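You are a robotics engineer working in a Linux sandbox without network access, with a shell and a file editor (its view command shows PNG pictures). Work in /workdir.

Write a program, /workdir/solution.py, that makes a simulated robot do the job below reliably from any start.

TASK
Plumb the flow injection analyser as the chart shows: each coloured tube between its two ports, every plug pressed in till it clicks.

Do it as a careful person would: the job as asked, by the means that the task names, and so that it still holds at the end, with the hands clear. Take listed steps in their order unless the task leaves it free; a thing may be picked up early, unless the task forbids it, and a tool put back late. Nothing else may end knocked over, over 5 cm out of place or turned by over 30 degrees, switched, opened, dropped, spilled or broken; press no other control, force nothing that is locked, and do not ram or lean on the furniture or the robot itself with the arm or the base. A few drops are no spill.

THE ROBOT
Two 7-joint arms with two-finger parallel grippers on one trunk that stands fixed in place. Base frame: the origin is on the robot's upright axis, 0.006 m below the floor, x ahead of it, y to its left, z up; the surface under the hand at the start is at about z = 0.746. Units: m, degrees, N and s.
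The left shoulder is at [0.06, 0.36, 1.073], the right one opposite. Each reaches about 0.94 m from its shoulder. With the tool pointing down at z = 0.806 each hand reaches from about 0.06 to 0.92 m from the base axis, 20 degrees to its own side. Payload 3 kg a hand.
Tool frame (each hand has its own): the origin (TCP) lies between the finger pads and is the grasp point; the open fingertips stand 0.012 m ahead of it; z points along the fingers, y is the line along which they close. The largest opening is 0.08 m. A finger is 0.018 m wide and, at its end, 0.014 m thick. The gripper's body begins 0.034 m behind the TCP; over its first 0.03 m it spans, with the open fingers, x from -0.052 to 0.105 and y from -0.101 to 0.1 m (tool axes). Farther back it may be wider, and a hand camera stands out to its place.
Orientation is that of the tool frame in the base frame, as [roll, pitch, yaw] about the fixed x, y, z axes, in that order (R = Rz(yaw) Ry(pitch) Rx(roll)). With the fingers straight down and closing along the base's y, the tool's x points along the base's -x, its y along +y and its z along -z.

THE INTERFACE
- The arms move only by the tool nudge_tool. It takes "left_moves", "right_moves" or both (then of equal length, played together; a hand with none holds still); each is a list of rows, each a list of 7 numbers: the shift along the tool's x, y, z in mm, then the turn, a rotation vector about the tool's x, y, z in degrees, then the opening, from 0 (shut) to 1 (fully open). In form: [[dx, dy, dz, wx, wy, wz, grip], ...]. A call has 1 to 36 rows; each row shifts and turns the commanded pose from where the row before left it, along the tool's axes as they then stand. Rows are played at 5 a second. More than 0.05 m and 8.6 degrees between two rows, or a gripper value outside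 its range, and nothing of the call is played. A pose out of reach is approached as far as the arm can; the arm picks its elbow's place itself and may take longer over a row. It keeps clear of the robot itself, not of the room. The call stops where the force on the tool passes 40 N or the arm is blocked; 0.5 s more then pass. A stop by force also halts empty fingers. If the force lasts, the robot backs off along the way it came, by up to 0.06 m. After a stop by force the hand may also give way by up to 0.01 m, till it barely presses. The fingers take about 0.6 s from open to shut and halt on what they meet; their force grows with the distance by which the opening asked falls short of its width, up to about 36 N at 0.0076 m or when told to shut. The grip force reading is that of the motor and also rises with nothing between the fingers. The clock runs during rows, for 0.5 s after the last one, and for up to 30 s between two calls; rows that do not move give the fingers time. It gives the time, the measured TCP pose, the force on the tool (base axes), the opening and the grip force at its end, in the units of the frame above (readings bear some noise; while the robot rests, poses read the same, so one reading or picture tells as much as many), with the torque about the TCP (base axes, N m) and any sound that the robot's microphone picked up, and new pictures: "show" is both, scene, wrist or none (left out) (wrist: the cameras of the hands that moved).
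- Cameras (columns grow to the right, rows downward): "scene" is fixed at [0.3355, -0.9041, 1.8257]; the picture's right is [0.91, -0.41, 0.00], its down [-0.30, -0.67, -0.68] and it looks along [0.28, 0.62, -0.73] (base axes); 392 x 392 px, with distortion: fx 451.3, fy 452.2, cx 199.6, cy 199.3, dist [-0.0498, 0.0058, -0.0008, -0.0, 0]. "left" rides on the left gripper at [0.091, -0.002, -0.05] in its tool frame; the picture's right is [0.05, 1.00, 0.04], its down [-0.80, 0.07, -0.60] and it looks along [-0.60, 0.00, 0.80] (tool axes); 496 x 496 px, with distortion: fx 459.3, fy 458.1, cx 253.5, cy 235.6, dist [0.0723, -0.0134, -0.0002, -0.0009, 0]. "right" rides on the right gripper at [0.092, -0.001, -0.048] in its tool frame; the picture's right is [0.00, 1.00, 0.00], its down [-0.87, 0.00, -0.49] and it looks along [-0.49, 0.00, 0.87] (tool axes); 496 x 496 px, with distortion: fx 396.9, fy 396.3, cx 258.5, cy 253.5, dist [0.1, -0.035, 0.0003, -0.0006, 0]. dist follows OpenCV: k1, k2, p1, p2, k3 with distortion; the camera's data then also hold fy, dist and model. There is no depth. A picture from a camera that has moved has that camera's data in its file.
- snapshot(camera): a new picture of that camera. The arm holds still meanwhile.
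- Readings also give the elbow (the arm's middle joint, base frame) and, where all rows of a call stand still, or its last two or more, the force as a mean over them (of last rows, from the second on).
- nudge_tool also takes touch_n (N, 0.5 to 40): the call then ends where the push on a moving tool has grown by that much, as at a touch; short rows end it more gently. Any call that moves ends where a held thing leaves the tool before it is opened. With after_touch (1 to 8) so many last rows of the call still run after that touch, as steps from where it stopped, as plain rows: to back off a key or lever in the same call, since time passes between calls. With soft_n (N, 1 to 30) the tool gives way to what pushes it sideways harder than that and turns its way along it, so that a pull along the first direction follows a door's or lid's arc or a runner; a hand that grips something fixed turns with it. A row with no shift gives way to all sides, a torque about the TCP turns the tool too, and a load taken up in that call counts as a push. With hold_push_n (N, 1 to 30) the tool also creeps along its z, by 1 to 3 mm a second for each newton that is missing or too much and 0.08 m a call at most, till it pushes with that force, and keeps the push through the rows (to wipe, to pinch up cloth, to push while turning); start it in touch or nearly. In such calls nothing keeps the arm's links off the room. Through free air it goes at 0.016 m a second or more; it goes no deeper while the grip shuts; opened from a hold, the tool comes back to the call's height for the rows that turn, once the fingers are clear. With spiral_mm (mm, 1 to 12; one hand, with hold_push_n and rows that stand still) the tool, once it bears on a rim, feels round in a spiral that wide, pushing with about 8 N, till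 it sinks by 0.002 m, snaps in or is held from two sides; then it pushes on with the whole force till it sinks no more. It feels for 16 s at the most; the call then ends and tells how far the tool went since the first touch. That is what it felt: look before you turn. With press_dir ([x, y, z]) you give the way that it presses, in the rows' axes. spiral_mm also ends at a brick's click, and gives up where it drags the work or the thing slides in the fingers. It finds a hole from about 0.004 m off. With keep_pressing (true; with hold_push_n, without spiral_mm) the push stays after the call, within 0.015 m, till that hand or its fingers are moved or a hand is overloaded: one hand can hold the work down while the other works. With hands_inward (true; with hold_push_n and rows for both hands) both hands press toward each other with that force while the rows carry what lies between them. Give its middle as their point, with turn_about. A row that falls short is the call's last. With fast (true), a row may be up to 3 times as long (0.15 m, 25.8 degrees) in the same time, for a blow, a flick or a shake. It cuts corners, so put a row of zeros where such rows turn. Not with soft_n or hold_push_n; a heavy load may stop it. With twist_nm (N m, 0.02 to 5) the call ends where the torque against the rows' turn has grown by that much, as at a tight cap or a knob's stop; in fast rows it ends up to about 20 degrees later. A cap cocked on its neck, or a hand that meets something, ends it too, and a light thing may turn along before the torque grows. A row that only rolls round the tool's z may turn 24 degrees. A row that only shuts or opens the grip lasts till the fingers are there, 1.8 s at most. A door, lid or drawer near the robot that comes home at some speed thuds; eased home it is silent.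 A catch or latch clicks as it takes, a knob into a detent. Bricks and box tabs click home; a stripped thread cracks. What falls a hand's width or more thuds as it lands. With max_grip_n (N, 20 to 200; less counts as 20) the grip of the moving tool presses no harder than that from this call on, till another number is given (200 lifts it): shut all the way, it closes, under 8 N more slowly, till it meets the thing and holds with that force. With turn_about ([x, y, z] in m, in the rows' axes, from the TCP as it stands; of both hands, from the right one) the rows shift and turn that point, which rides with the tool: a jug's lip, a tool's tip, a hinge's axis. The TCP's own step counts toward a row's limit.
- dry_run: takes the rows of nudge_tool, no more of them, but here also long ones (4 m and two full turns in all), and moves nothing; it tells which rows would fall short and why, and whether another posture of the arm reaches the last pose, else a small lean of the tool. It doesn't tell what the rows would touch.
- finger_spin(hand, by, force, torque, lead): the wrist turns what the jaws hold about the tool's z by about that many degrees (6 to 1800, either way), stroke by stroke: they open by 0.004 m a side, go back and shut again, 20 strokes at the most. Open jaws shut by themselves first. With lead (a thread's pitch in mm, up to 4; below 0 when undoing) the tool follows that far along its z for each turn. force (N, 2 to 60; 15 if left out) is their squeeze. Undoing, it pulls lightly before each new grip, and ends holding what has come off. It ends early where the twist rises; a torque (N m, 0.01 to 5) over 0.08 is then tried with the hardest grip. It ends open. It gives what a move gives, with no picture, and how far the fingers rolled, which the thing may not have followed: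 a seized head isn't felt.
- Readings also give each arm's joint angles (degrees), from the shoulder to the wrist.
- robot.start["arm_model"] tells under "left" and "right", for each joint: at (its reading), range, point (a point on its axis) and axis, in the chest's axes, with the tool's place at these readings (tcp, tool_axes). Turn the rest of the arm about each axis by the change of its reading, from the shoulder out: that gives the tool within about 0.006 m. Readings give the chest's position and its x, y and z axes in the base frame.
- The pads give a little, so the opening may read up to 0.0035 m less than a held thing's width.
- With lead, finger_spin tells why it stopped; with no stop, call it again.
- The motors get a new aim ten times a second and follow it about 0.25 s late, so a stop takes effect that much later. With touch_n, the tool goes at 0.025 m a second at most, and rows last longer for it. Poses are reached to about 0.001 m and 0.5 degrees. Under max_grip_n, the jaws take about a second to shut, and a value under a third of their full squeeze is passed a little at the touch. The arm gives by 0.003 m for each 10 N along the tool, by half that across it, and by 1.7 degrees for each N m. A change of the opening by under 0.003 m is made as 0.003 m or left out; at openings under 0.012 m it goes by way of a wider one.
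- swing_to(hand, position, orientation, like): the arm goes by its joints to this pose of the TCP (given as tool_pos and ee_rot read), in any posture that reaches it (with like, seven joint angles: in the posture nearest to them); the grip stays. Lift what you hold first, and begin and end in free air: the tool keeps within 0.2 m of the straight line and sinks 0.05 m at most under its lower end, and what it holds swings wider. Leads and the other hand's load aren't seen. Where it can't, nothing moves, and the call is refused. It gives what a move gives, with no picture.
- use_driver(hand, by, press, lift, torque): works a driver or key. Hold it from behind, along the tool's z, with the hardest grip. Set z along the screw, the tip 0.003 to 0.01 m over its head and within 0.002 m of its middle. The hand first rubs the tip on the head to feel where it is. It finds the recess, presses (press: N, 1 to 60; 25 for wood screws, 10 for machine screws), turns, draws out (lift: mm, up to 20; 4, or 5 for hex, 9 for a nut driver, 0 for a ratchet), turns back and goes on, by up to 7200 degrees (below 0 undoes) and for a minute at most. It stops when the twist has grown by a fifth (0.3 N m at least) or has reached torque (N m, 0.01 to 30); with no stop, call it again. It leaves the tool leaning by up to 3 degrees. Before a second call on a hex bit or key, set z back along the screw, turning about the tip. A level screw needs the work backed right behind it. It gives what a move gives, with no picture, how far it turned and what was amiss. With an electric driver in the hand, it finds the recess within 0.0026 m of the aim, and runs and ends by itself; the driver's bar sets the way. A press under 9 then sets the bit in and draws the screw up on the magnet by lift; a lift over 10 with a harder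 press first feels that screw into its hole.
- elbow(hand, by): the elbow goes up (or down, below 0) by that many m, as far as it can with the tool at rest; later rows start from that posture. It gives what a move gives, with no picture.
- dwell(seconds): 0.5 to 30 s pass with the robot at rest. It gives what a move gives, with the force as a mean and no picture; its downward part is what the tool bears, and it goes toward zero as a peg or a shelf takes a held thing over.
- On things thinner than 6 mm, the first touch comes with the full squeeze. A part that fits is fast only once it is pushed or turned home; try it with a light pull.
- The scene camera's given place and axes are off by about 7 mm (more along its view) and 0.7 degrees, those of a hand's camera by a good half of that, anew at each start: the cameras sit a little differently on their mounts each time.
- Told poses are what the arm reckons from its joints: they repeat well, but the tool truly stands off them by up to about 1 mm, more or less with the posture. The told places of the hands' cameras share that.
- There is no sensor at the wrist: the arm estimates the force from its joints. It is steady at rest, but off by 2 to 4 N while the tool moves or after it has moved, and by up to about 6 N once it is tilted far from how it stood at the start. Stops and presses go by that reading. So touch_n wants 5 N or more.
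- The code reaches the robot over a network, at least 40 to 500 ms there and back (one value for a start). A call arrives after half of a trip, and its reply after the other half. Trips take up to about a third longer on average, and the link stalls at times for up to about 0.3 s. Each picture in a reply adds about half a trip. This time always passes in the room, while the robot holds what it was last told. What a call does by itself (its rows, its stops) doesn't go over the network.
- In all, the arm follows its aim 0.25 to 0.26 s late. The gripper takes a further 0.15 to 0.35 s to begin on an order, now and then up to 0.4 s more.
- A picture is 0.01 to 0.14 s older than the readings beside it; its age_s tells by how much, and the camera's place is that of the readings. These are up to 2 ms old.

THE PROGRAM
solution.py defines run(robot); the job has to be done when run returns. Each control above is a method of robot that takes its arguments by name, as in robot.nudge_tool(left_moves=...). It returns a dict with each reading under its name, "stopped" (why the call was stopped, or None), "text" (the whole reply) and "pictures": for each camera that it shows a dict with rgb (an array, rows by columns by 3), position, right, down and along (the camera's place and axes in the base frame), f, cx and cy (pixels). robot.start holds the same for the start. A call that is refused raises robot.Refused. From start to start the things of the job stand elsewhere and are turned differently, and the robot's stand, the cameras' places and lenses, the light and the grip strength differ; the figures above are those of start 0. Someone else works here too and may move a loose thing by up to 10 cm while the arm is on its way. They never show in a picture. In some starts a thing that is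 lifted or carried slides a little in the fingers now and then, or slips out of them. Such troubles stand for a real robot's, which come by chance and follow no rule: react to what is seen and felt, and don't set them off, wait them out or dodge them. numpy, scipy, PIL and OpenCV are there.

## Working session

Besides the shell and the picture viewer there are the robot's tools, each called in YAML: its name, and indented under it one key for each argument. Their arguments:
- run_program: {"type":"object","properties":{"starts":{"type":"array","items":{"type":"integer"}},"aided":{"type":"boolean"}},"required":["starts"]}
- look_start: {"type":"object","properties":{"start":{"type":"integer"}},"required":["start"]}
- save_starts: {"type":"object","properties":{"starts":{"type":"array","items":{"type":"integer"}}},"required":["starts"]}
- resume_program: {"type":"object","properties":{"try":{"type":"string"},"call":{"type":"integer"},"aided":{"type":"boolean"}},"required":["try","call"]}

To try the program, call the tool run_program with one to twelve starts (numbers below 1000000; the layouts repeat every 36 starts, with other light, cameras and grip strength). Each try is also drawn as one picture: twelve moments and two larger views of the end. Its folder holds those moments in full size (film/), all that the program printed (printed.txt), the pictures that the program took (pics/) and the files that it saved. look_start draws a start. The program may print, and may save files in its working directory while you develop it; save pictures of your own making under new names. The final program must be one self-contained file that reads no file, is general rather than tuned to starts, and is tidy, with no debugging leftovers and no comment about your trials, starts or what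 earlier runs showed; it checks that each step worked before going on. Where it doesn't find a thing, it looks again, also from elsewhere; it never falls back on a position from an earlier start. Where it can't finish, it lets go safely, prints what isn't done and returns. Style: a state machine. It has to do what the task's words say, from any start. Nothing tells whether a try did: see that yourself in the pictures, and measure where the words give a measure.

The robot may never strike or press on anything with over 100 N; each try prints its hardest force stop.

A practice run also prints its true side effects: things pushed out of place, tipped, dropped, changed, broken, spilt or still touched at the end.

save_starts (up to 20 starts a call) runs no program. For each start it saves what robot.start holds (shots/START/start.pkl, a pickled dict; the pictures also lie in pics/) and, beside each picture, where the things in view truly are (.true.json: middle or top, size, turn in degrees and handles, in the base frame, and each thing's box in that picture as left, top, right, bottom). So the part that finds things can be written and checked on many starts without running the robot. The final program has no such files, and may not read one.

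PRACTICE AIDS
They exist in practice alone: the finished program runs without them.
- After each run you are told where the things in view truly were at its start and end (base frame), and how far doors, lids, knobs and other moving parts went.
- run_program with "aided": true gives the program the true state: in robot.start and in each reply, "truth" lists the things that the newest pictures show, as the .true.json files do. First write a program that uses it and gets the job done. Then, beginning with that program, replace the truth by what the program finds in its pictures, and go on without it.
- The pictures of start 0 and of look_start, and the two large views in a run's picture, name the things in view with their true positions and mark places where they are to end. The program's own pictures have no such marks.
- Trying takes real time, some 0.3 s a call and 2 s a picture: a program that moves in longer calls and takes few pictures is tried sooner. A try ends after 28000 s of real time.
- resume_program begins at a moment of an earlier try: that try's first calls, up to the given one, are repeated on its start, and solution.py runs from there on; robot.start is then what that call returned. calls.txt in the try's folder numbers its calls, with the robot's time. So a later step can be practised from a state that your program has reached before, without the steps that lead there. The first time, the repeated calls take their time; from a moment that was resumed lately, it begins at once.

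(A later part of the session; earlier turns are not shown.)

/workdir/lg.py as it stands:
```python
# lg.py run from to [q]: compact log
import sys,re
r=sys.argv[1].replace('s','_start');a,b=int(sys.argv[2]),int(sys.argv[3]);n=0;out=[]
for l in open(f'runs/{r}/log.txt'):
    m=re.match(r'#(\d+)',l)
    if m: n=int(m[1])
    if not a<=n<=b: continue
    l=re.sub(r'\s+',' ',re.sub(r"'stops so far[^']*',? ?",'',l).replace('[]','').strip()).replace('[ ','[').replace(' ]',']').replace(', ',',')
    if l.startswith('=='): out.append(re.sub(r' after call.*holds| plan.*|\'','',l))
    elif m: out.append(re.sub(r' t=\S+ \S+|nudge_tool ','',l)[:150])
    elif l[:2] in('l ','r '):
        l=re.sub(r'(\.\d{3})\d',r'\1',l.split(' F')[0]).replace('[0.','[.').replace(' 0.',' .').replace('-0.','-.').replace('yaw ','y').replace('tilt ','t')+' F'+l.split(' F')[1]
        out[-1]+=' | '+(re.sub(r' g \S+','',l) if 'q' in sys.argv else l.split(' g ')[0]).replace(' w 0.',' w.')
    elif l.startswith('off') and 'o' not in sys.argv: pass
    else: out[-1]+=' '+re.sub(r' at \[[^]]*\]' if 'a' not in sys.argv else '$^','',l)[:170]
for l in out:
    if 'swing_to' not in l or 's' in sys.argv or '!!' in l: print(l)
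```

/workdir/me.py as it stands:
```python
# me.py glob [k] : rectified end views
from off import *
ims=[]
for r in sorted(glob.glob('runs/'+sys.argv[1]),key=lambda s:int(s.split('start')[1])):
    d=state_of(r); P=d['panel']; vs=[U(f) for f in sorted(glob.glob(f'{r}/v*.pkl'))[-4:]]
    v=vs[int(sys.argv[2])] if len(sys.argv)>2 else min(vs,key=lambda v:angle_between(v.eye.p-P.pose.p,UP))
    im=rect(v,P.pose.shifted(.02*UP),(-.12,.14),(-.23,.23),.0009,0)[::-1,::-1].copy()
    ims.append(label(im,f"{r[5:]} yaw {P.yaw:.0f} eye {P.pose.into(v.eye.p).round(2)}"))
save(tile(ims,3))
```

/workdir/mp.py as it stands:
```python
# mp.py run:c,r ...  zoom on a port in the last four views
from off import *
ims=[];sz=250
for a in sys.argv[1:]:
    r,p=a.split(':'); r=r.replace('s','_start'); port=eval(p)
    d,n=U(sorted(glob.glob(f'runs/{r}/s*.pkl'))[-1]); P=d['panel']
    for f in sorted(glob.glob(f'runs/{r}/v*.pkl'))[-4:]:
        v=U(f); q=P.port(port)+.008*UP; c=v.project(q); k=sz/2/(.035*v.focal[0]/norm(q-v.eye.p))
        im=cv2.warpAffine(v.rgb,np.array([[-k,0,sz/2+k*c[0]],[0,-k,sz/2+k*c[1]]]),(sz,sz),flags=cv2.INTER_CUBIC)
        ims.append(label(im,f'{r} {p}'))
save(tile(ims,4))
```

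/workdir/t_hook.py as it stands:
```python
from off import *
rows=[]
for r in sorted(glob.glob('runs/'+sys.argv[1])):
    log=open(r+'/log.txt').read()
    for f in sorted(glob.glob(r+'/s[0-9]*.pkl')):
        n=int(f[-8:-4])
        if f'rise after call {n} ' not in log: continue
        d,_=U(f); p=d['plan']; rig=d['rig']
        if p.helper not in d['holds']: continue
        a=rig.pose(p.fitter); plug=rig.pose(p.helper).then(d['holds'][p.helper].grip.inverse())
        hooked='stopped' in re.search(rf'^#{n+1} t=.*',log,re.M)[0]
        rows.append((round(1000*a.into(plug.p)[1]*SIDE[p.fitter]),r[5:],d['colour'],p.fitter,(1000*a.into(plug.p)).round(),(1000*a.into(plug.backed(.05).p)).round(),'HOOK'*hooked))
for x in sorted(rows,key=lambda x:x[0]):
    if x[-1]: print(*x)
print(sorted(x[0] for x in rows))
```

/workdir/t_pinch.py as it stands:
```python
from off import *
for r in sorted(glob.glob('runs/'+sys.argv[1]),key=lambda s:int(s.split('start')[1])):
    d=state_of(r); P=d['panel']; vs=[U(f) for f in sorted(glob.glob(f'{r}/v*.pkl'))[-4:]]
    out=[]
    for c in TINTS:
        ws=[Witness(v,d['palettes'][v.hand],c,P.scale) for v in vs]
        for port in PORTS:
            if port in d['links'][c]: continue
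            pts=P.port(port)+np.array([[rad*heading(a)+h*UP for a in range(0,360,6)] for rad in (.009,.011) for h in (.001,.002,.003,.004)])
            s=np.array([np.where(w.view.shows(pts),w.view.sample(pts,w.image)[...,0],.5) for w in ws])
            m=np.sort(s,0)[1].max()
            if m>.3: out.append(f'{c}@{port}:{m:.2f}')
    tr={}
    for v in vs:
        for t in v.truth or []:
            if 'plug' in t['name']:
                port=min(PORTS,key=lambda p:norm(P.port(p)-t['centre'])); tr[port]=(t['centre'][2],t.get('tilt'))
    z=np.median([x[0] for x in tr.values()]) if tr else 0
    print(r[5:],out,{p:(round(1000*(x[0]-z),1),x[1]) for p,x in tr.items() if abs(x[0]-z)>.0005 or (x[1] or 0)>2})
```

```bash
cd /workdir; grep -n "!!\|thud\|pop" runs/023_start*/log.txt | grep -v "all tubes" | cut -c1-150 | sed 's/runs.023_start//;s/log.txt:[0-9]*://'; echo; grep  "draw_back\|brush\|unplug\|put_down" runs/023_start*/log.txt | cut -c1-80| sed 's/runs.023_start//;s/log.txt://;s/ t=.*//'; python t_hook.py '023*' | head -20; grep -c "touch_n': \(9\|10\|11\|13\|16\)" runs/023_start*/log.txt | tr '\n' ' '; python t_pinch.py '023*' | cut -c1-200; python me.py '023*'
```

```text
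40/!! purple, catch: the hanging plug has swung away
42/!! yellow, catch: the hanging plug has swung away
45/!! green, brush: no straight way
45/!! orange, bring_first: stopped in row 10 (left hand): the held thing left the tool; the commanded pose is now the measu
46/!! yellow, bring_first: the tube has slipped
46/!! green, change_hands: stopped in row 7 (left hand): the held thing left the tool; the commanded pose is now the measur
48/!! black, pick: the tube isn't where it seemed to lie
49/!! red, hand_over: the plug has turned in the fingers
50/!! blue, bring_first: stopped in row 7 (right hand): the held thing left the tool; the commanded pose is now the measured

43/== black draw_back after call 733
44/== black draw_back after call 756
44/== black draw_back after call 770
44/== black draw_back after call 792
44/== black brush after call 794
45/== green brush after call 476
45/== green brush after call 483
45/== green brush after call 490
45/== green brush after call 497
45/== green brush after call 504
45/!! green, brush: no straight way
46/== black draw_back after call 858
47/== green brush after call 459
47/== green brush after call 466
47/== green brush after call 473
47/== black draw_back after call 826
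50/== green brush after call 515
52/== blue draw_back after call 150
52/== blue brush after call 152
52/== green draw_back after call 578
-76 023_start40 orange right [-68.  76. -75.] [ -42.   44. -103.] HOOK
-57 023_start52 red left [-82. -57. -79.] [ -47.  -33. -106.] HOOK
-55 023_start52 purple left [-81. -55. -81.] [ -46.  -30. -107.] HOOK
[-84, -82, -80, -78, -78, -77, -77, -77, -77, -77, -77, -76, -76, -76, -76, -75, -74, -73, -72, -70, -70, -69, -61, -59, -59, -59, -59, -59, -59, -59, -59, -58, -58, -58, -58, -58, -58, -58, -58, -58, -58, -58, -58, -58, -58, -58, -57, -57, -57, -57, -57, -57, -57, -57, -57, -57, -57, -57, -57, -57, -57, -57, -57, -57, -57, -56, -56, -56, -56, -56, -56, -56, -56, -56, -56, -55, -55, -55, -51, -50, -49, -35, -33, 51]
runs/023_start40/log.txt:2 runs/023_start41/log.txt:0 runs/023_start42/log.txt:3 runs/023_start43/log.txt:1 runs/023_start44/log.txt:0 runs/023_start45/log.txt:0 runs/023_start46/log.txt:0 runs/023_start47/log.txt:2 runs/023_start48/log.txt:0 runs/023_start49/log.txt:0 runs/023_start50/log.txt:0 runs/023_start52/log.txt:3 023_start40 ['red@(3, 0):0.35'] {(0, 2): (np.float64(1.0), 1)}
023_start41 ['orange@(0, 2):0.31'] {(1, 1): (np.float64(1.0), 1), (2, 0): (np.float64(1.0), 0), (2, 2): (np.float64(1.0), 1), (3, 0): (np.float64(1.0), 0)}
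023_start42 ['red@(1, 0):0.73', 'red@(3, 0):0.38'] {(0, 0): (np.float64(-1.0), 0), (0, 2): (np.float64(-1.0), 1), (2, 0): (np.float64(-1.0), 1), (1, 2): (np.float64(-1.0), 1)}
023_start43 ['orange@(0, 2):0.31', 'orange@(2, 1):0.49'] {(1, 0): (np.float64(0.5), 0), (0, 0): (np.float64(0.5), 1), (0, 2): (np.float64(0.5), 1), (2, 2): (np.float64(0.5), 1), (3, 0): (np.float64(0.
023_start44 [] {(1, 0): (np.float64(-1.0), 1), (2, 1): (np.float64(1.0), 1)}
023_start45 ['red@(1, 2):0.98', 'orange@(1, 2):0.38'] {(0, 1): (np.float64(1.0), 1)}
023_start46 [] {(0, 1): (np.float64(1.0), 0), (1, 1): (np.float64(1.0), 1)}
023_start47 ['orange@(2, 1):0.42', 'yellow@(1, 2):0.56'] {(0, 0): (np.float64(-1.0), 1), (1, 1): (np.float64(-1.0), 1), (0, 2): (np.float64(1.0), 1), (3, 0): (np.float64(-1.0), 1)}
023_start48 [] {(1, 0): (np.float64(1.0), 1), (0, 0): (np.float64(1.0), 0), (3, 0): (np.float64(1.0), 1)}
023_start49 ['red@(1, 1):1.00', 'orange@(1, 1):0.50', 'orange@(2, 1):0.33'] {(1, 1): (np.float64(1.0), 1), (0, 1): (np.float64(1.0), 1), (2, 1): (np.float64(1.0), 0), (2, 0): (np.float64(1.0), 1)}
023_start50 ['orange@(0, 2):0.32', 'orange@(2, 1):0.56'] {(0, 0): (np.float64(1.0), 1), (0, 1): (np.float64(1.0), 1), (0, 2): (np.float64(-1.0), 1), (2, 1): (np.float64(-1.0), 0), (3, 0): (np.float64(
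023_start52 ['orange@(3, 1):0.62', 'yellow@(1, 0):0.64'] {(0, 0): (np.float64(1.0), 1), (0, 2): (np.float64(1.0), 1), (2, 0): (np.float64(1.0), 0), (1, 2): (np.float64(1.0), 1)}
```

View /workdir/v/a.png

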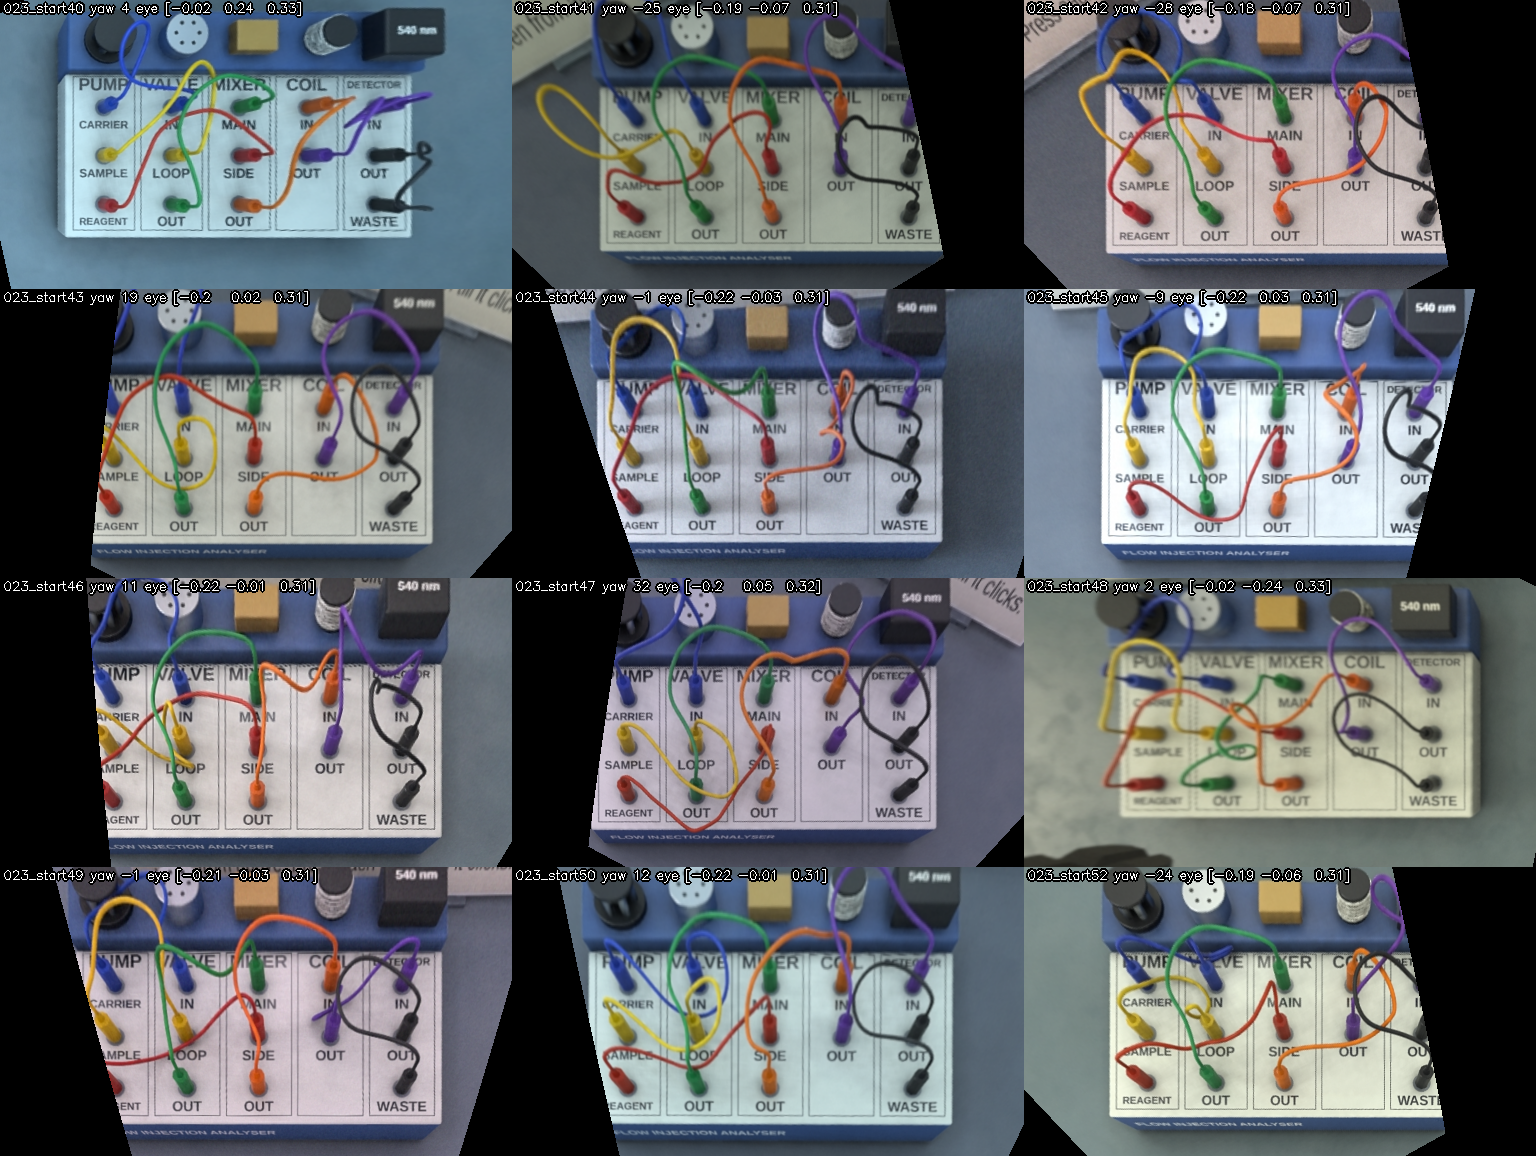

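```bash
cd /workdir; python mp.py 023s45:1,2 023s49:1,1 023s42:1,0 023s44:4,1 023s52:1,0; python lg.py 023s45 474 530 | cut -c1-150 | grep -v "to port"
```

```text
#474 5 | l [.662 .214 .937] y-90 t45.5 F[-0.9,-1.8,0.2] w.0296 | r [.655 .067 .826] y-44 t.2 F[0.7,0.8,-0.3] w.012
== green line_up {right: (rear,[-0.0,-0.0,-10.3],-90)}
#475 look right
#476 look left anchor True [-0.02 -0.42 0.] anchor False [0. 0. 0.] fit49 locate v[475,476] 0.68 [0.7 0.73] d=[1.3 0.4 -0.3] lean=[0.2 -1.7] tilt 2.0 
== green brush {right: (rear,[-1.2,-0.7,-10.0],-90)}
#477 5 | l [.662 .214 .974] y-90 t45.4 F[-1.1,-0.4,-1.5] w.0296 | r [.655 .066 .864] y-44 t1.9 F[0.8,0.5,-1.0] w.012
#478 3 | l [.647 .208 .975] y-90 t45.5 F[0.3,-0.1,-1.7] w.0296 | r [.641 .059 .864] y-44 t1.9 F[1.3,2.2,-1.7] w.012
#479 7 | l [.648 .207 .936] y-90 t45.5 F[-1.1,-1.7,-0.9] w.0296 | r [.640 .061 .815] y-44 t1.8 F[-4.3,-0.5,5.7] w.012
#480 5 | l [.681 .223 .937] y-90 t45.5 F[-1.1,-2.1,-0.8] w.0296 | r [.675 .075 .815] y-44 t1.6 F[-2.1,-1.4,4.0] w.0122
#481 3 | l [.663 .214 .936] y-90 t45.5 F[0.3,-0.2,-1.1] w.0296 | r [.656 .066 .817] y-44 t1.7 F[0.9,2.7,-1.8] w.0122
== green line_up {right: (rear,[-1.2,-0.7,-10.0],-90)}
#482 look right
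#483 look left anchor True [0.03 -0.51 0.] anchor False [0. 0. 0.] fit50 locate v[482,483] 0.70 [0.66 0.78] d=[0.6 -0.5 -0.3] lean=[3.9 -1.] tilt 3.9 
== green brush {right: (rear,[-1.2,-0.4,-9.8],-86)}
#484 6 | l [.662 .215 .974] y-90 t45.4 F[-1.0,-1.2,-1.7] w.0296 | r [.655 .066 .864] y-44 t4.4 F[0.3,1.2,-2.6] w.0122
#485 3 | l [.647 .215 .975] y-90 t45.5 F[-0.2,-1.0,-1.7] w.0296 | r [.639 .067 .864] y-44 t5.1 F[0.5,3.2,-2.2] w.0122
#486 7 | l [.646 .216 .937] y-90 t45.5 F[-0.6,-1.2,-0.9] w.0296 | r [.641 .068 .816] y-44 t4.9 F[1.2,0.7,1.3] w.0122
#487 4 | l [.677 .213 .937] y-90 t45.5 F[-0.9,-0.7,-1.7] w.0296 | r [.669 .064 .814] y-44 t4.8 F[-2.0,1.1,2.8] w.0124
#488 2 | l [.663 .214 .936] y-90 t45.5 F[0.3,-1.8,-1.0] w.0296 | r [.655 .066 .817] y-44 t5.1 F[2.1,0.9,-1.2] w.0122
== green line_up {right: (rear,[-1.2,-0.4,-9.8],-86)}
#489 look right
#490 look left anchor True [-0.71 0.03 0.] anchor False [0. 0. 0.] fit51 locate v[489,490] 0.67 [0.63 0.76] d=[0.7 0.6 -0.3] lean=[10.6 -0.2] tilt 10.
== green brush {right: (rear,[-0.1,-1.0,-9.7],-75)}
#491 6 | l [.663 .214 .974] y-90 t45.4 F[-0.5,-1.6,-1.6] w.0296 | r [.654 .067 .863] y-43 t15.0 F[0.6,0.7,-2.0] w.0122
#492 2 | l [.667 .228 .974] y-90 t45.5 F[-0.2,-1.0,-0.7] w.0296 | r [.659 .082 .864] y-43 t15.0 F[1.3,1.4,-0.7] w.0122
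#493 7 | l [.669 .229 .935] y-90 t45.5 F[-1.1,-1.2,-0.2] w.0296 | r [.660 .082 .815] y-44 t15.0 F[1.7,0.9,-0.6] w.0122
#494 6 | l [.652 .185 .937] y-90 t45.4 F[0.0,-1.2,-0.3] w.0296 | r [.643 .040 .815] y-43 t14.9 F[2.2,4.2,-0.5] w.0122
#495 4 | l [.663 .213 .935] y-90 t45.5 F[-1.5,-1.8,-0.6] w.0296 | r [.654 .065 .818] y-44 t15.0 F[-0.7,1.1,-1.9] w.0122
== green line_up {right: (rear,[-0.1,-1.0,-9.7],-75)}
#496 look right
#497 look left TRACK moved [1.3 -2.3 0.] 0.11 anchor True [0.7 -1.45 0.] anchor False [0. 0. 0.] fit52 locate v[496,497] 0.52 [0.55 0.52] d=[1. -0.8 -
== green brush {right: (rear,[-0.5,-0.1,-8.4],-71)}
#498 6 | l [.662 .214 .972] y-90 t45.8 F[-1.7,-0.8,-2.7] w.0296 | r [.656 .064 .862] y-44 t19.1 F[0.7,0.9,-2.9] w.0122
#499 3 | l [.652 .226 .974] y-90 t45.4 F[-0.3,-1.7,-1.4] w.0296 | r [.645 .077 .862] y-43 t19.1 F[0.2,-1.7,-1.7] w.0122
#500 7 | l [.652 .225 .935] y-90 t45.4 F[-1.2,-0.7,-0.3] w.0296 | r [.646 .077 .814] y-43 t18.6 F[-0.8,1.2,1.2] w.0122
#501 6 | l [.683 .190 .935] y-90 t45.4 F[-0.4,0.0,-0.5] w.0296 | r [.676 .042 .814] y-44 t18.9 F[-0.6,3.2,1.7] w.012
#502 4 | l [.663 .213 .936] y-90 t45.7 F[-0.4,-1.8,-1.2] w.0296 | r [.657 .064 .816] y-44 t19.1 F[1.4,0.4,-3.2] w.012
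== green line_up {right: (rear,[-0.5,-0.1,-8.4],-71)}
#503 look right
#504 look left TRACK moved [0.9 -0.8 0.] -0.01 anchor True [0.66 -2.77 0.] anchor False [0. 0. 0.] fit53 locate v[503,504] 0.49 [0.52 0.52] d=[0.7 -0.
== green brush {right: (rear,[0.9,0.6,-8.5],-57)} !! green,brush: no straight way
== green take_stock {right: (rear,[0.9,0.6,-8.5],-57)}
#505 dwell 0 {'seconds': 1.0}
#506 1 | l [.663 .214 .935] y-90 t45.8 F[-0.6,-1.7,-0.5] w.0296
#507 8 | l [.663 .272 .991] y-90 t45.8 F[-1.2,-1.2,-1.8] w.0296
== green bring_second {right: (rear,[0.9,0.6,-8.5],-57)}
#508 7 | l [.713 .280 .994] y-110 t45.1 F[-0.4,-0.6,-1.3] w.0296 | r [.705 .003 .925] y-29 t25.5 F[-0.5,0.6,-2.5] w.012
#510 6 | l [.713 .280 .994] y-110 t45.3 F[-0.8,-0.6,-1.9] w.0296 | r [.656 .066 .908] y-13 t32.6 F[0.3,0.2,-0.7] w.012
#511 look right
#512 6 | l [.713 .200 .972] y-110 t45.3 F[-0.7,0.5,-0.6] w.0296 | r [.656 .065 .863] y-14 t32.4 F[0.6,1.0,-1.7] w.012
#513 5 | l [.712 .201 .934] y-110 t45.6 F[-0.4,-0.5,-0.9] w.0296 | r [.656 .065 .824] y-13 t33.0 F[0.3,0.3,-2.2] w.012
== green line_up {right: (rear,[0.9,0.6,-8.5],-57)}
#514 look right
#515 look left TRACK moved [-4.9 -0.5 0.] -0.16 TRACK moved [4.9 4.1 0.] 0.0 anchor True [0.01 0.01 0.] anchor True [5.17 3.06 0.] fit54 locate v[514,
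== green press {right: (rear,[3.8,-0.9,-9.0],-58)} mouth [0.6535 0.0684 0.8132]
```

View /workdir/v/a.png

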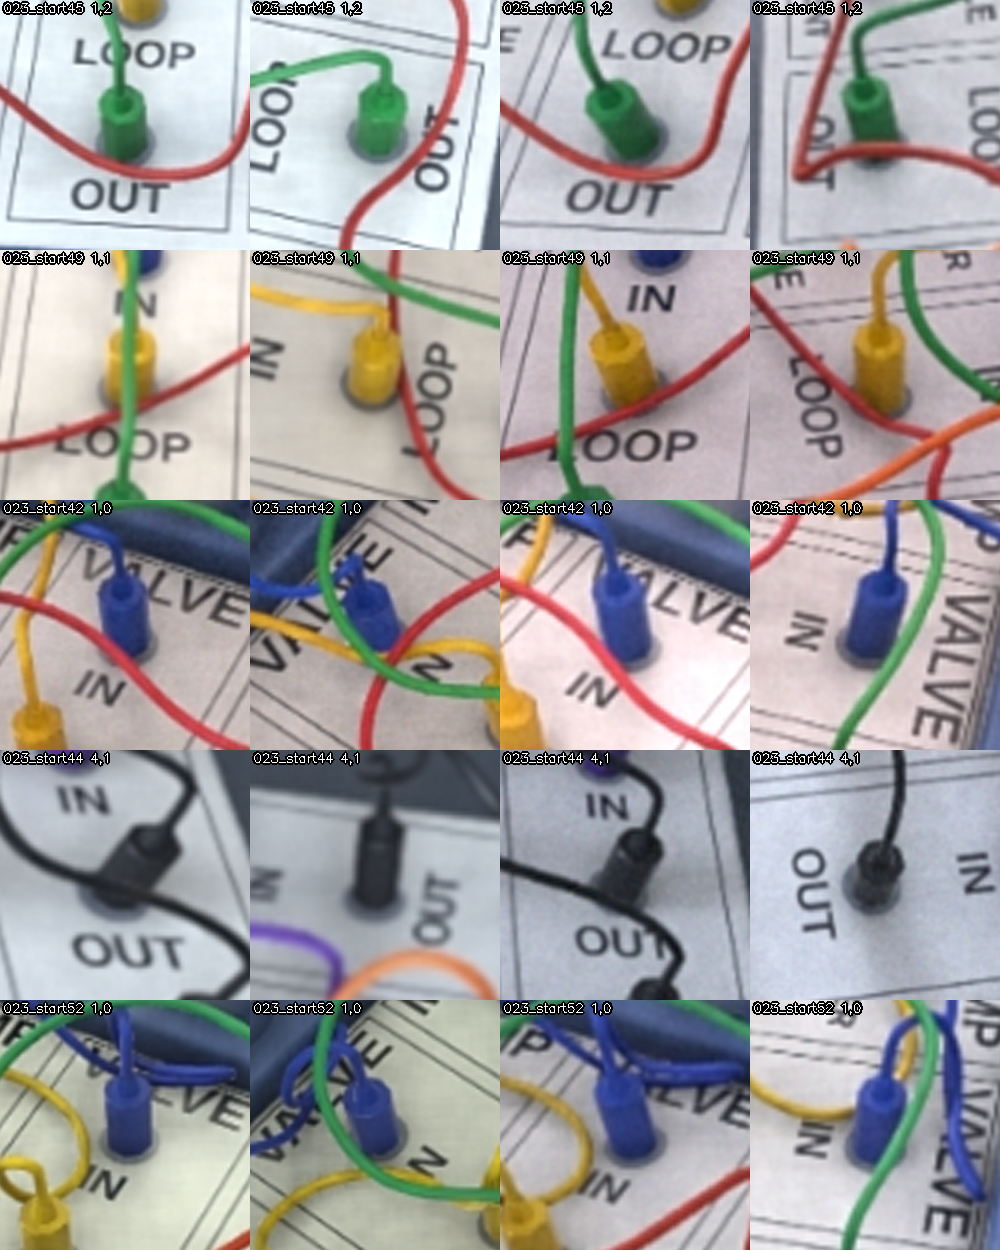

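```bash
cd /workdir && cat mf.py; python mf.py 250 6 023s45:49 50 51 52 53 54 $(grep -B1 "green brush" runs/023_start47/log.txt | grep -o "fit[0-9]*" | sed 's/fit/023s47:/') $(awk '/black line_up/{f=1} f&&/fit[0-9]/{print $1; f=0}' runs/023_start44/log.txt | head -4| sed 's/fit/023s44:/'); python lg.py 023s44 742 815 | cut -c1-210 | grep -v "^#[0-9]* 1 to port"
```

```text
# mf.py size cols run:fit ...
from off import *
sz,cols=int(sys.argv[1]),int(sys.argv[2]);ims=[];zoom=float(os.environ.get('Z',1))
for a in sys.argv[3:]:
    if ':' in a: r,a=a.split(':'); run='runs/'+r.replace('s','_start');F=U(run+'/fits.pkl');st=state_of(run)
    x=F[int(a)]
    for w,sc in zip(witnesses(run,x,st),x['fit'].scores):
        p=x['fit'].plug;ims.append(label(draw(w,p,sz,zoom*max(12,0.026*w.view.focal[0]/norm(p.p-w.view.eye.p)),[x['guess']]*('G' in os.environ)),f"{r}:{a} {x['state']} v{w.view.n}{w.view.hand[0]} {sc:.2f}"))
save(tile(ims,cols))
#742 6 | l [.672 -.013 .949] y-74 t48.0 F[0.3,-0.4,1.1] w.0116 | r [.710 -.121 .868] y75 t.2 F[1.0,3.1,1.0] w.0119
#743 5 | l [.672 -.013 .911] y-74 t48.0 F[0.9,2.5,0.8] w.0116 | r [.709 -.121 .830] y75 t.3 F[0.4,2.6,-0.3] w.0119
== black line_up {right: (rear,[-0.0,-0.0,-10.2],-90),left: (front,[4.9,0.0,13.9],12)}
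#744 look right
#745 look left anchor True [-0.36 0.48 0.] anchor True [-0.47 0.74 0.] fit77 locate v[744,745] 0.66 [0.92 0.5] d=[2.8 0.8 -2.6] lean=[1.1 -0.1] tilt 1.0
#746 3 to port [0.49 -0.31 -6.97] | r [.710 -.118 .823] y75 t1.2 F[-0.3,0.8,1.6] w.0119
== black press {right: (rear,[-2.6,-0.8,-7.6],-89),left: (front,[4.9,0.0,13.9],12)} mouth [0.7112 -0.1189 0.8162]
#753 2 to port [-0.18 -0.39 -2.16] | r [.711 -.118 .818] y75 t1.4 F[0.3,0.4,7.0] w.0119
#754 2 to port [-0.23 -0.38 -2.16] | r [.711 -.118 .818] y75 t1.4 F[1.0,-0.8,10.3] w.0119
#755 2 to port [-0.18 -0.41 -2.15] | r [.711 -.118 .818] y75 t1.6 F[0.6,0.2,14.8] w.0119
#756 3 to port [-0.21 -0.31 -2.17] | r [.711 -.118 .818] y75 t1.2 F[0.8,0.4,0.0] w.0119
== black draw_back {right: (rear,[-2.6,-0.8,-7.6],-89),left: (front,[4.9,0.0,13.9],12)}
#757 8 | r [.710 -.118 .842] y75 t1.2 F[1.1,0.6,1.3] w.0119
#758 2 | r [.711 -.118 .828] y75 t1.2 F[-0.4,0.7,0.2] w.0119
== black line_up {right: (rear,[-2.6,-0.8,-7.6],-89),left: (front,[4.9,0.0,13.9],12)}
#759 look right
#760 look left anchor True [-0.27 0.24 0.] anchor True [-0.45 0.72 0.] fit78 locate v[759,760] 0.50 [0.93 0.32] d=[2.6 -0.2 -1.5] lean=[-0.6 -0.3] tilt 0.9
#761 3 to port [-0.09 0.23 -6.3] | r [.711 -.116 .820] y75 t.4 F[1.0,0.9,1.8] w.0119
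== black press {right: (rear,[-5.3,-0.6,-6.0],-90),left: (front,[4.9,0.0,13.9],12)} mouth [0.7117 -0.1163 0.8146]
#768 2 to port [-0.03 0.24 -3.79] | r [.711 -.116 .818] y75 t.3 F[-3.2,-1.5,12.2] w.0119
#769 2 to port [-0.09 0.21 -3.78] | r [.711 -.116 .818] y75 t.4 F[-2.9,-0.5,15.1] w.0119
#770 2 to port [-0.13 0.14 -3.79] | r [.711 -.116 .818] y75 t.3 F[0.2,-0.2,4.5] w.0119
== black draw_back {right: (rear,[-5.3,-0.6,-6.0],-90),left: (front,[4.9,0.0,13.9],12)}
#771 8 | r [.711 -.115 .840] y75 t.4 F[1.2,0.1,0.5] w.0119
#772 2 | r [.711 -.116 .826] y75 t.8 F[2.2,1.8,0.1] w.0119
== black line_up {right: (rear,[-5.3,-0.6,-6.0],-90),left: (front,[4.9,0.0,13.9],12)}
#773 look right
#774 look left anchor True [-0.33 0.26 0.] anchor True [-0.57 0.56 0.] fit79 locate v[773,774] 0.66 [0.92 0.43] d=[-4.4 -0.4 3.5] lean=[1.6 0.8] tilt 2.1
#775 2 to port [-0.34 0.17 -6.5] | r [.710 -.120 .824] y75 t2.1 F[1.2,1.4,-0.1] w.0119
== black press {right: (rear,[-0.6,-0.1,-9.5],-88),left: (front,[4.9,0.0,13.9],12)} mouth [0.71 -0.1206 0.8181]
#781 5 {'touch_n': 6} ["stopped in row 5 (right hand): the force on the tool changed by as much as was asked; the commanded pose now lies on the row's to port [-0.63 -0.09 0.6] | r [.710 -.120 .817] y75 t2.0 F[
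#782 3 {'hold_push_n': 9,'spiral_mm': 2,'press_dir': [0.034899496702500976,0.006977007502815505,0.9993664725696065]} ['the right tool went since the f to port [-0.41 -0.39 4.9] | r [.710 -.120 .813] y74 t2.0 F[
#784 2 to port [-0.42 -0.86 5.] | r [.710 -.119 .813] y75 t2.1 F[-2.1,-1.2,11.3] w.0121
#785 2 to port [-0.49 -1.54 5.4] | r [.710 -.119 .812] y75 t2.3 F[-2.5,-0.6,14.4] w.0121
#786 2 to port [-0.95 -2.48 5.9] | r [.710 -.118 .812] y75 t2.4 F[-1.5,0.7,17.7] w.0121
#787 2 to port [-1.01 -2.81 6.4] | r [.710 -.117 .811] y75 t2.6 F[-1.5,1.7,19.9] w.0121
#788 2 to port [-1.07 -3.15 7.3] | r [.710 -.117 .810] y75 t2.7 F[-1.9,0.8,23.4] w.0121
#789 2 to port [-0.93 -3.18 8.3] | r [.710 -.117 .809] y75 t2.8 F[-1.5,1.5,24.8] w.0121
#790 2 to port [-1.03 -2.98 9.5] | r [.710 -.117 .808] y75 t2.8 F[-1.9,1.8,28.0] w.0122
#791 2 to port [-0.99 -2.91 9.6] | r [.710 -.117 .808] y75 t3.0 F[-2.3,2.5,31.5] w.0122
#792 6 to port [-0.94 -2.91 9.6] | r [.710 -.117 .808] y75 t2.5 F[-0.1,2.3,6.6] w.0122
== black draw_back {right: (rear,[-0.6,-0.1,-9.5],-88),left: (front,[4.9,0.0,13.9],12)}
#793 8 | r [.710 -.118 .830] y75 t2.0 F[-1.3,0.8,0.8] w.0121
#794 1 | r [.710 -.121 .830] y75 t2.0 F[-1.0,1.7,0.6] w.0121
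== black brush {right: (rear,[-0.6,-0.1,-9.5],-88),left: (front,[4.9,0.0,13.9],12)}
#795 5 | l [.671 -.012 .949] y-74 t48.0 F[2.4,2.9,1.5] w.0116 | r [.709 -.120 .867] y75 t2.0 F[-0.3,2.3,-0.4] w.0121
#796 3 | l [.671 .003 .949] y-74 t48.0 F[0.5,0.8,1.7] w.0116 | r [.709 -.104 .867] y75 t2.6 F[0.9,0.8,1.7] w.0121
#797 7 | l [.672 .002 .911] y-74 t48.0 F[1.2,2.5,1.0] w.0116 | r [.710 -.104 .819] y75 t2.0 F[-0.2,0.2,0.5] w.0121
#798 6 | l [.671 -.042 .911] y-74 t48.0 F[1.1,2.6,-0.3] w.0116 | r [.709 -.151 .819] y75 t2.0 F[0.3,0.7,0.4] w.0121
#799 4 | l [.672 -.013 .911] y-74 t48.0 F[0.8,0.5,0.3] w.0116 | r [.710 -.120 .823] y75 t1.9 F[0.5,0.1,-0.2] w.0121
== black line_up {right: (rear,[-0.6,-0.1,-9.5],-88),left: (front,[4.9,0.0,13.9],12)}
#800 look right
#801 look left anchor True [-0.4 0.53 0.] anchor True [-0.54 0.65 0.] fit80 locate v[800,801] 0.43 [0.9 0.14] d=[-1.6 0.1 -3.7] lean=[7.9 -0.7] tilt 8.2
#802 2 to port [0.06 0.3 -6.34] | r [.709 -.123 .820] y75 t10.0 F[1.6,2.0,-0.6] w.0121
== black press {right: (rear,[1.7,-0.3,-5.7],-80),left: (front,[4.9,0.0,13.9],12)} mouth [0.7096 -0.123 0.8143]
#808 5 {'touch_n': 6} to port [0.16 -0.2 1.06] | r [.709 -.122 .813] y75 t10.0 F[0.0,-0.3,5.0] w.0121
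#809 3 {'hold_push_n': 9,'spiral_mm': 3,'press_dir': [0.17364817766693036,0.0034376205767752965,0.9848017532263662]} ['the right tool went since the f to port [-0.28 -1.52 4.34] | r [.709 -.121 .809] y75 t10.5 
#811 2 to port [-0.27 -1.5 4.34] | r [.709 -.121 .809] y75 t10.6 F[0.8,0.7,6.5] w.0121
#812 2 to port [-0.32 -1.43 4.33] | r [.709 -.121 .809] y75 t10.7 F[0.3,1.8,11.1] w.0121
#813 2 to port [-0.43 -1.47 4.73] | r [.709 -.121 .809] y75 t10.8 F[-1.0,1.3,14.3] w.0121
#814 2 to port [-0.72 -1.59 5.02] | r [.709 -.121 .809] y75 t10.9 F[1.4,1.7,17.3] w.0121
#815 2 ['heard: snap'] to port [-0.47 -1.62 8.02] | r [.709 -.121 .806] y75 t11.0 F[4.4,3.9,15.8] w.0121
```

View /workdir/v/a.png

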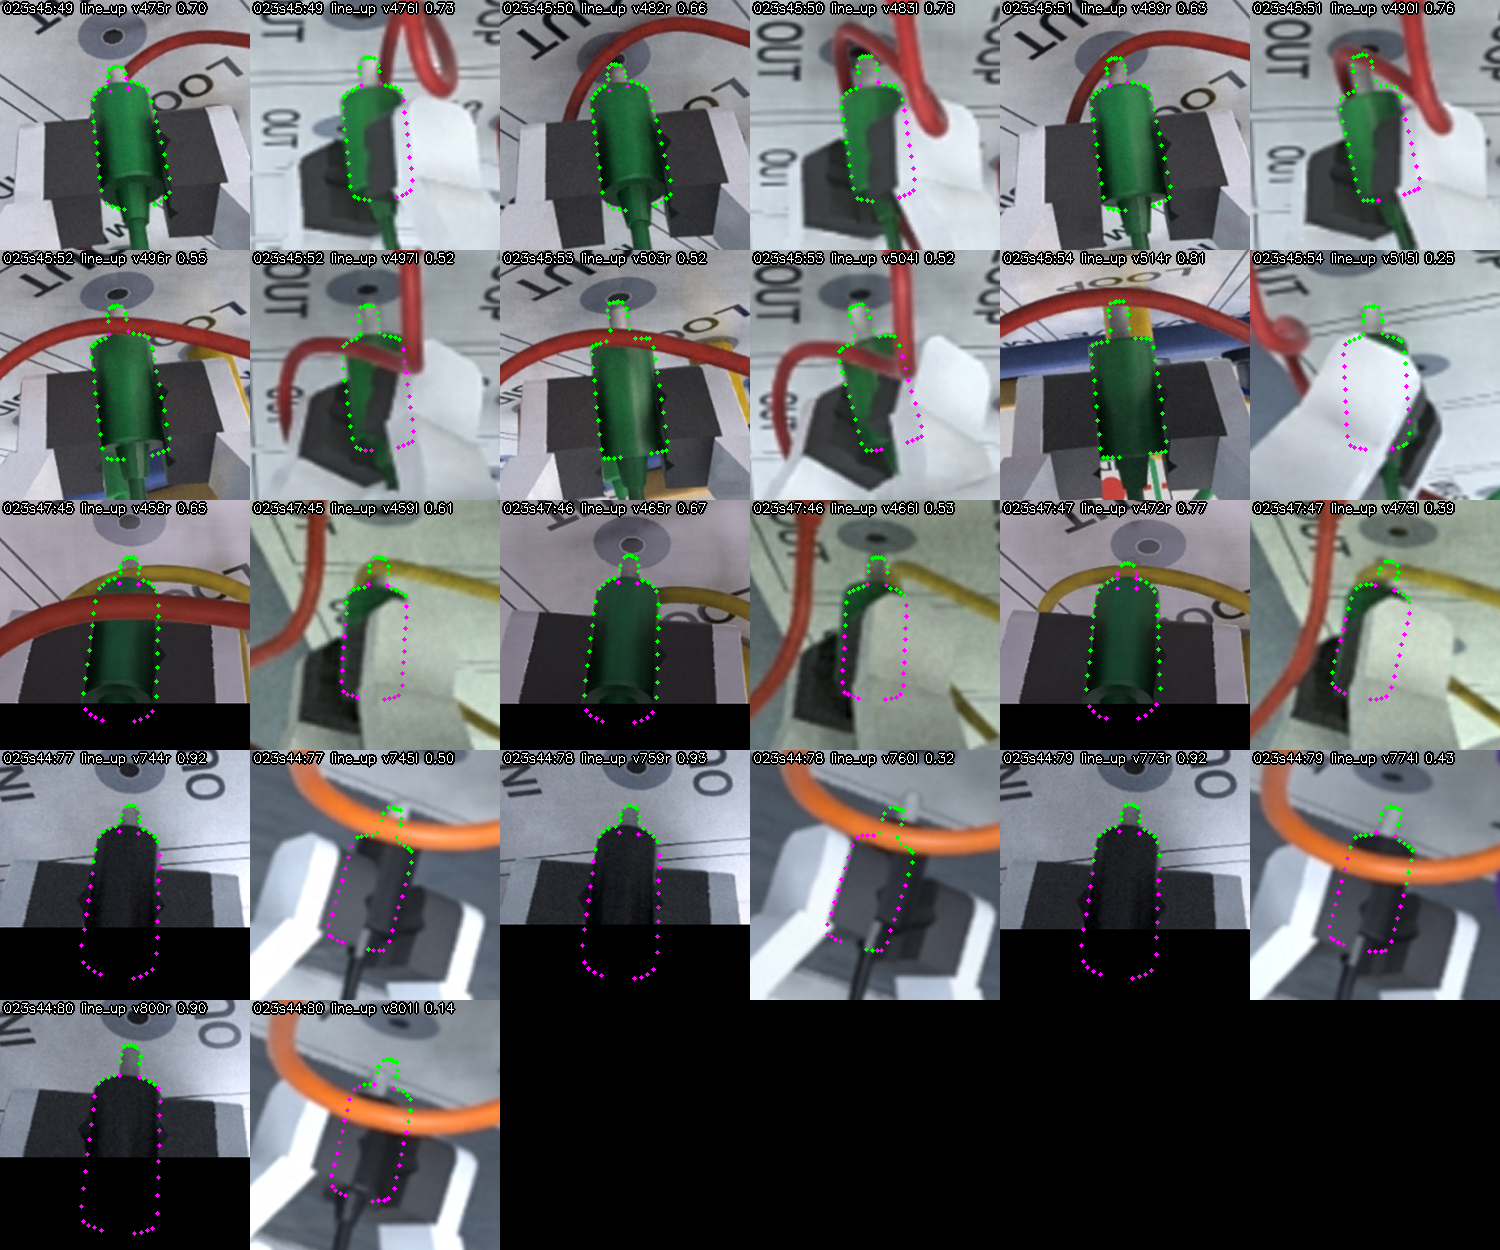

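```bash
cd /workdir && cat t_lu.py; echo ----; cat t_ho.py; grep -n "black" runs/023_start48/log.txt | head -6 | cut -c1-100; grep -B12 "isn't where" runs/023_start48/log.txt | cut -c1-140
```

```text
# line_up refits, the guess taken from a refitted hand_over (black) or as recorded
exec(open('off.py').read())
from multiprocessing import Pool
if os.environ.get('X'): exec(os.environ['X'])
e=lambda g,p:np.r_[1000*g.backed(-.02).into(p.backed(-.02).p),np.degrees(p.R[:,2]@g.R[:,:2])]
def one(run):
    out=[];grip=None
    F=U(run+'/fits.pkl');S=sorted(int(f[-8:-4]) for f in glob.glob(run+'/s[0-9]*.pkl'))
    for i,x in enumerate(F):
        if x['kind']!='locate' or x['state']=='pick' or (x['colour']=='black')!=(os.environ.get('C','black')=='black'): continue
        n=x['views'][0][0];st=U(f"{run}/s{max(s for s in S if s<n):04d}.pkl")[0];name=run[5:].replace('_start','s')+f':{i}'
        if x['state']=='hand_over':
            if x['colour']!='black': continue
            ws=witnesses(run,x,st);r=locate(ws,x['guess'] if len(ws)==1 else r.plug,IN_FINGERS,x['slack'])
            if len(ws)==2:
                t=tool_of(U(f"{run}/s{min(s for s in S if s>=n):04d}.pkl")[0]['rig'].reply,ws[0].view.hand);q=t.inverse().then(r.plug)
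                grip=Pose(q.p*[1,0,1],frame(q.R[:,2]*[1,0,1],EX))
            continue
        ws=witnesses(run,x,st);g=x['guess'] if grip is None else tool_of(ws[0].view.state,ws[0].view.hand).then(grip)
        if os.environ.get('OFF'): g=g.backed(.008).turned(EY,float(os.environ['OFF'])*(-1)**i).backed(-.008)
        r0=fit_plug(ws,g,IN_FINGERS[0]);r1=locate(ws,g,IN_FINGERS,x['slack'])
        out.append((name,e(g,x['fit'].plug),e(g,r0.plug),e(g,r1.plug),r1))
    return out
rows=sum(Pool(2).map(one,sorted(r for a in sys.argv[1:] for r in glob.glob('runs/'+a.replace('s','_start')))),[])
f=lambda a:'['+' '.join('%4.1f'%v for v in a)+']'
for n,o,a,b,r in rows:
    if os.environ.get('A') or abs(b-o)[3]>2.5 or norm((b-o)[:2])>.6 or (abs(b[3])>4 and not os.environ.get('OFF')): print(n.ljust(10),'rec',f(o),'rough',f(a),'new',f(b),round(r.score,2),r.scores.round(2))
print(len(rows),'new-rec 50/90',np.percentile([abs(b-o) for n,o,a,b,r in rows],[50,90],axis=0).round(2).tolist(),'new-guess',np.percentile([abs(b) for n,o,a,b,r in rows],[50,90],axis=0).round(2).tolist())
----
# hand_over fits against the grip that the next line_up measured
exec(open('off.py').read())
import collections
from multiprocessing import Pool
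def one(run):
    out=[]
    F=U(run+'/fits.pkl');S=sorted(int(f[-8:-4]) for f in glob.glob(run+'/s[0-9]*.pkl'))
    for i,x in enumerate(F):
        if x['state']!='hand_over' or len(x['views'])!=1: continue
        if os.environ.get('C') and (x['colour']=='black')!=(os.environ['C']=='black'): continue
        n=x['views'][0][0];st=U(f"{run}/s{max(s for s in S if s<n):04d}.pkl")[0]
        r1=locate(witnesses(run,x,st),x['guess'],IN_FINGERS,x['slack']);name=run[5:].replace('_start','s')+f':{i}'
        e=lambda g,p:np.r_[1000*g.into(p.p),np.degrees(p.R[:,2]@g.R[:,:2])]
        row=dict(name=name,c=x['colour'],second=len(st['seated']),o1=e(x['guess'],x['fit'].plug),n1=e(x['guess'],r1.plug),s=[x['fit'].score,r1.score])
        y=F[i+1] if i+1<len(F) else None
        if y and y['state']=='hand_over' and len(y['views'])==2:
            r2=locate(witnesses(run,y,st),r1.plug,IN_FINGERS,y['slack'])
            row.update(o2=e(x['guess'],y['fit'].plug),n2=e(x['guess'],r2.plug));row['s']+=[y['fit'].score,r2.score]
            z=next((z for z in F[i+2:i+6] if z['kind']=='locate'),None)
            if z and z['state']=='line_up':
                v=U(f"{run}/v{z['views'][0][0]:04d}.pkl");g=z['fit'].plug.inverse().then(tool_of(v.state,v.hand))
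                after=U(f"{run}/s{min(s for s in S if s>y['views'][0][0]):04d}.pkl")[0]
                row['ref']=e(x['guess'],tool_of(after['rig'].reply,v.hand).then(g.inverse()))
        out.append(row)
    return out
rows=sum(Pool(2).map(one,sorted(r for a in sys.argv[1:] for r in glob.glob('runs/'+a.replace('s','_start')))),[])
pickle.dump(rows,open('v/ho.pkl','wb'))
f=lambda a:'['+' '.join('%3.0f'%v for v in a)+']'
for r in rows:
    if r['c']=='black' or abs(r['n1'][3])>10 or 'ref' in r and abs(r['ref']-r['n2'])[3]>7: print(r['name'].ljust(10),r['c'][:3],r['second'],*[k+f(r[k][[0,2,3,4]]) for k in('o1','n1','o2','n2','ref') if k in r],np.round(r['s'],2))
for blk in(0,1):
    R=[r for r in rows if 'ref' in r and (r['c']=='black')==blk]
    for k in('o1','n1','o2','n2')*bool(R): print(blk,k,len(R),'median',np.median([r[k]-r['ref'] for r in R],0).round(1),'90%',np.percentile([abs(r[k]-r['ref']) for r in R],90,axis=0).round(1))
    if R: print(blk,'guess',np.median([-r['ref'] for r in R],0).round(1),'90%',np.percentile([abs(r['ref']) for r in R],90,axis=0).round(1))
2009:== black pick after call 755 t=1161.1 holds {} plan None
2019:!! black, pick: the tube isn't where it seemed to lie
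2020:== black take_stock after call 759 t=1168.5 holds {} plan None
2026:== black search after call 762 t=1171.9 holds {} plan None
2036:== black pick after call 767 t=1180.0 holds {} plan None
2067:== black hand_over after call 780 t=1206.0 holds {'left': ('front', [6.3, -0.0, 13.4], 6)} plan
     r [ 0.7194 -0.0462  0.9454] yaw -52 tilt 6.3 F[-0.8, 1.4, -1.1] w 0.0403 g 0.0 q[31, 40, -5, 79, -3, 61, 81] dq 12
== purple next_tube after call 755 t=1161.1 holds {} plan (np.float64(5.4), 'right', [((4, 0), 90, 0), ((3, 1), -53, 0)])
== black pick after call 755 t=1161.1 holds {} plan None
#756 t=1163.4 [2290s] nudge_tool 4  
     l [0.7716 0.0827 0.9442] yaw -110 tilt 38.7 F[0.2, 0.7, -1.4] w 0.08 g 0.1 q[4, 53, 14, 62, 29, 73, -107] dq 2
     r [ 0.7194 -0.0462  0.9453] yaw -52 tilt 6.3 F[-0.9, 1.2, -1.1] w 0.0403 g 0.0 q[31, 40, -5, 79, -3, 61, 81] dq 12
#757 t=1164.5 [2291s] swing_to 0 {'hand': 'right', 'position': [0.7194, -0.0462, 0.9453], 'orientation': [-179.2, 6.200000000000009, 127.600
     r [ 0.7193 -0.0461  0.945 ] yaw -52 tilt 6.3 F[-0.1, 0.7, -0.6] w 0.0403 g 0.1 q[22, 40, 6, 79, -12, 61, 85] dq 0
#758 t=1168.5 [2294s] nudge_tool 17  
     l [0.9238 0.4944 0.98  ] yaw -181 tilt 34.4 F[-0.3, 1.1, 0.0] w 0.08 g 0.1 q[-13, 54, 7, 62, 3, 31, -194] dq 11
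     r [ 0.4998 -0.3599  1.1149] yaw 40 tilt 0.1 F[1.4, 2.0, -1.3] w 0.0403 g 0.0 q[0, -20, 0, 134, 0, 67, -40] dq 6
#759 look left
!! black, pick: the tube isn't where it seemed to lie
```

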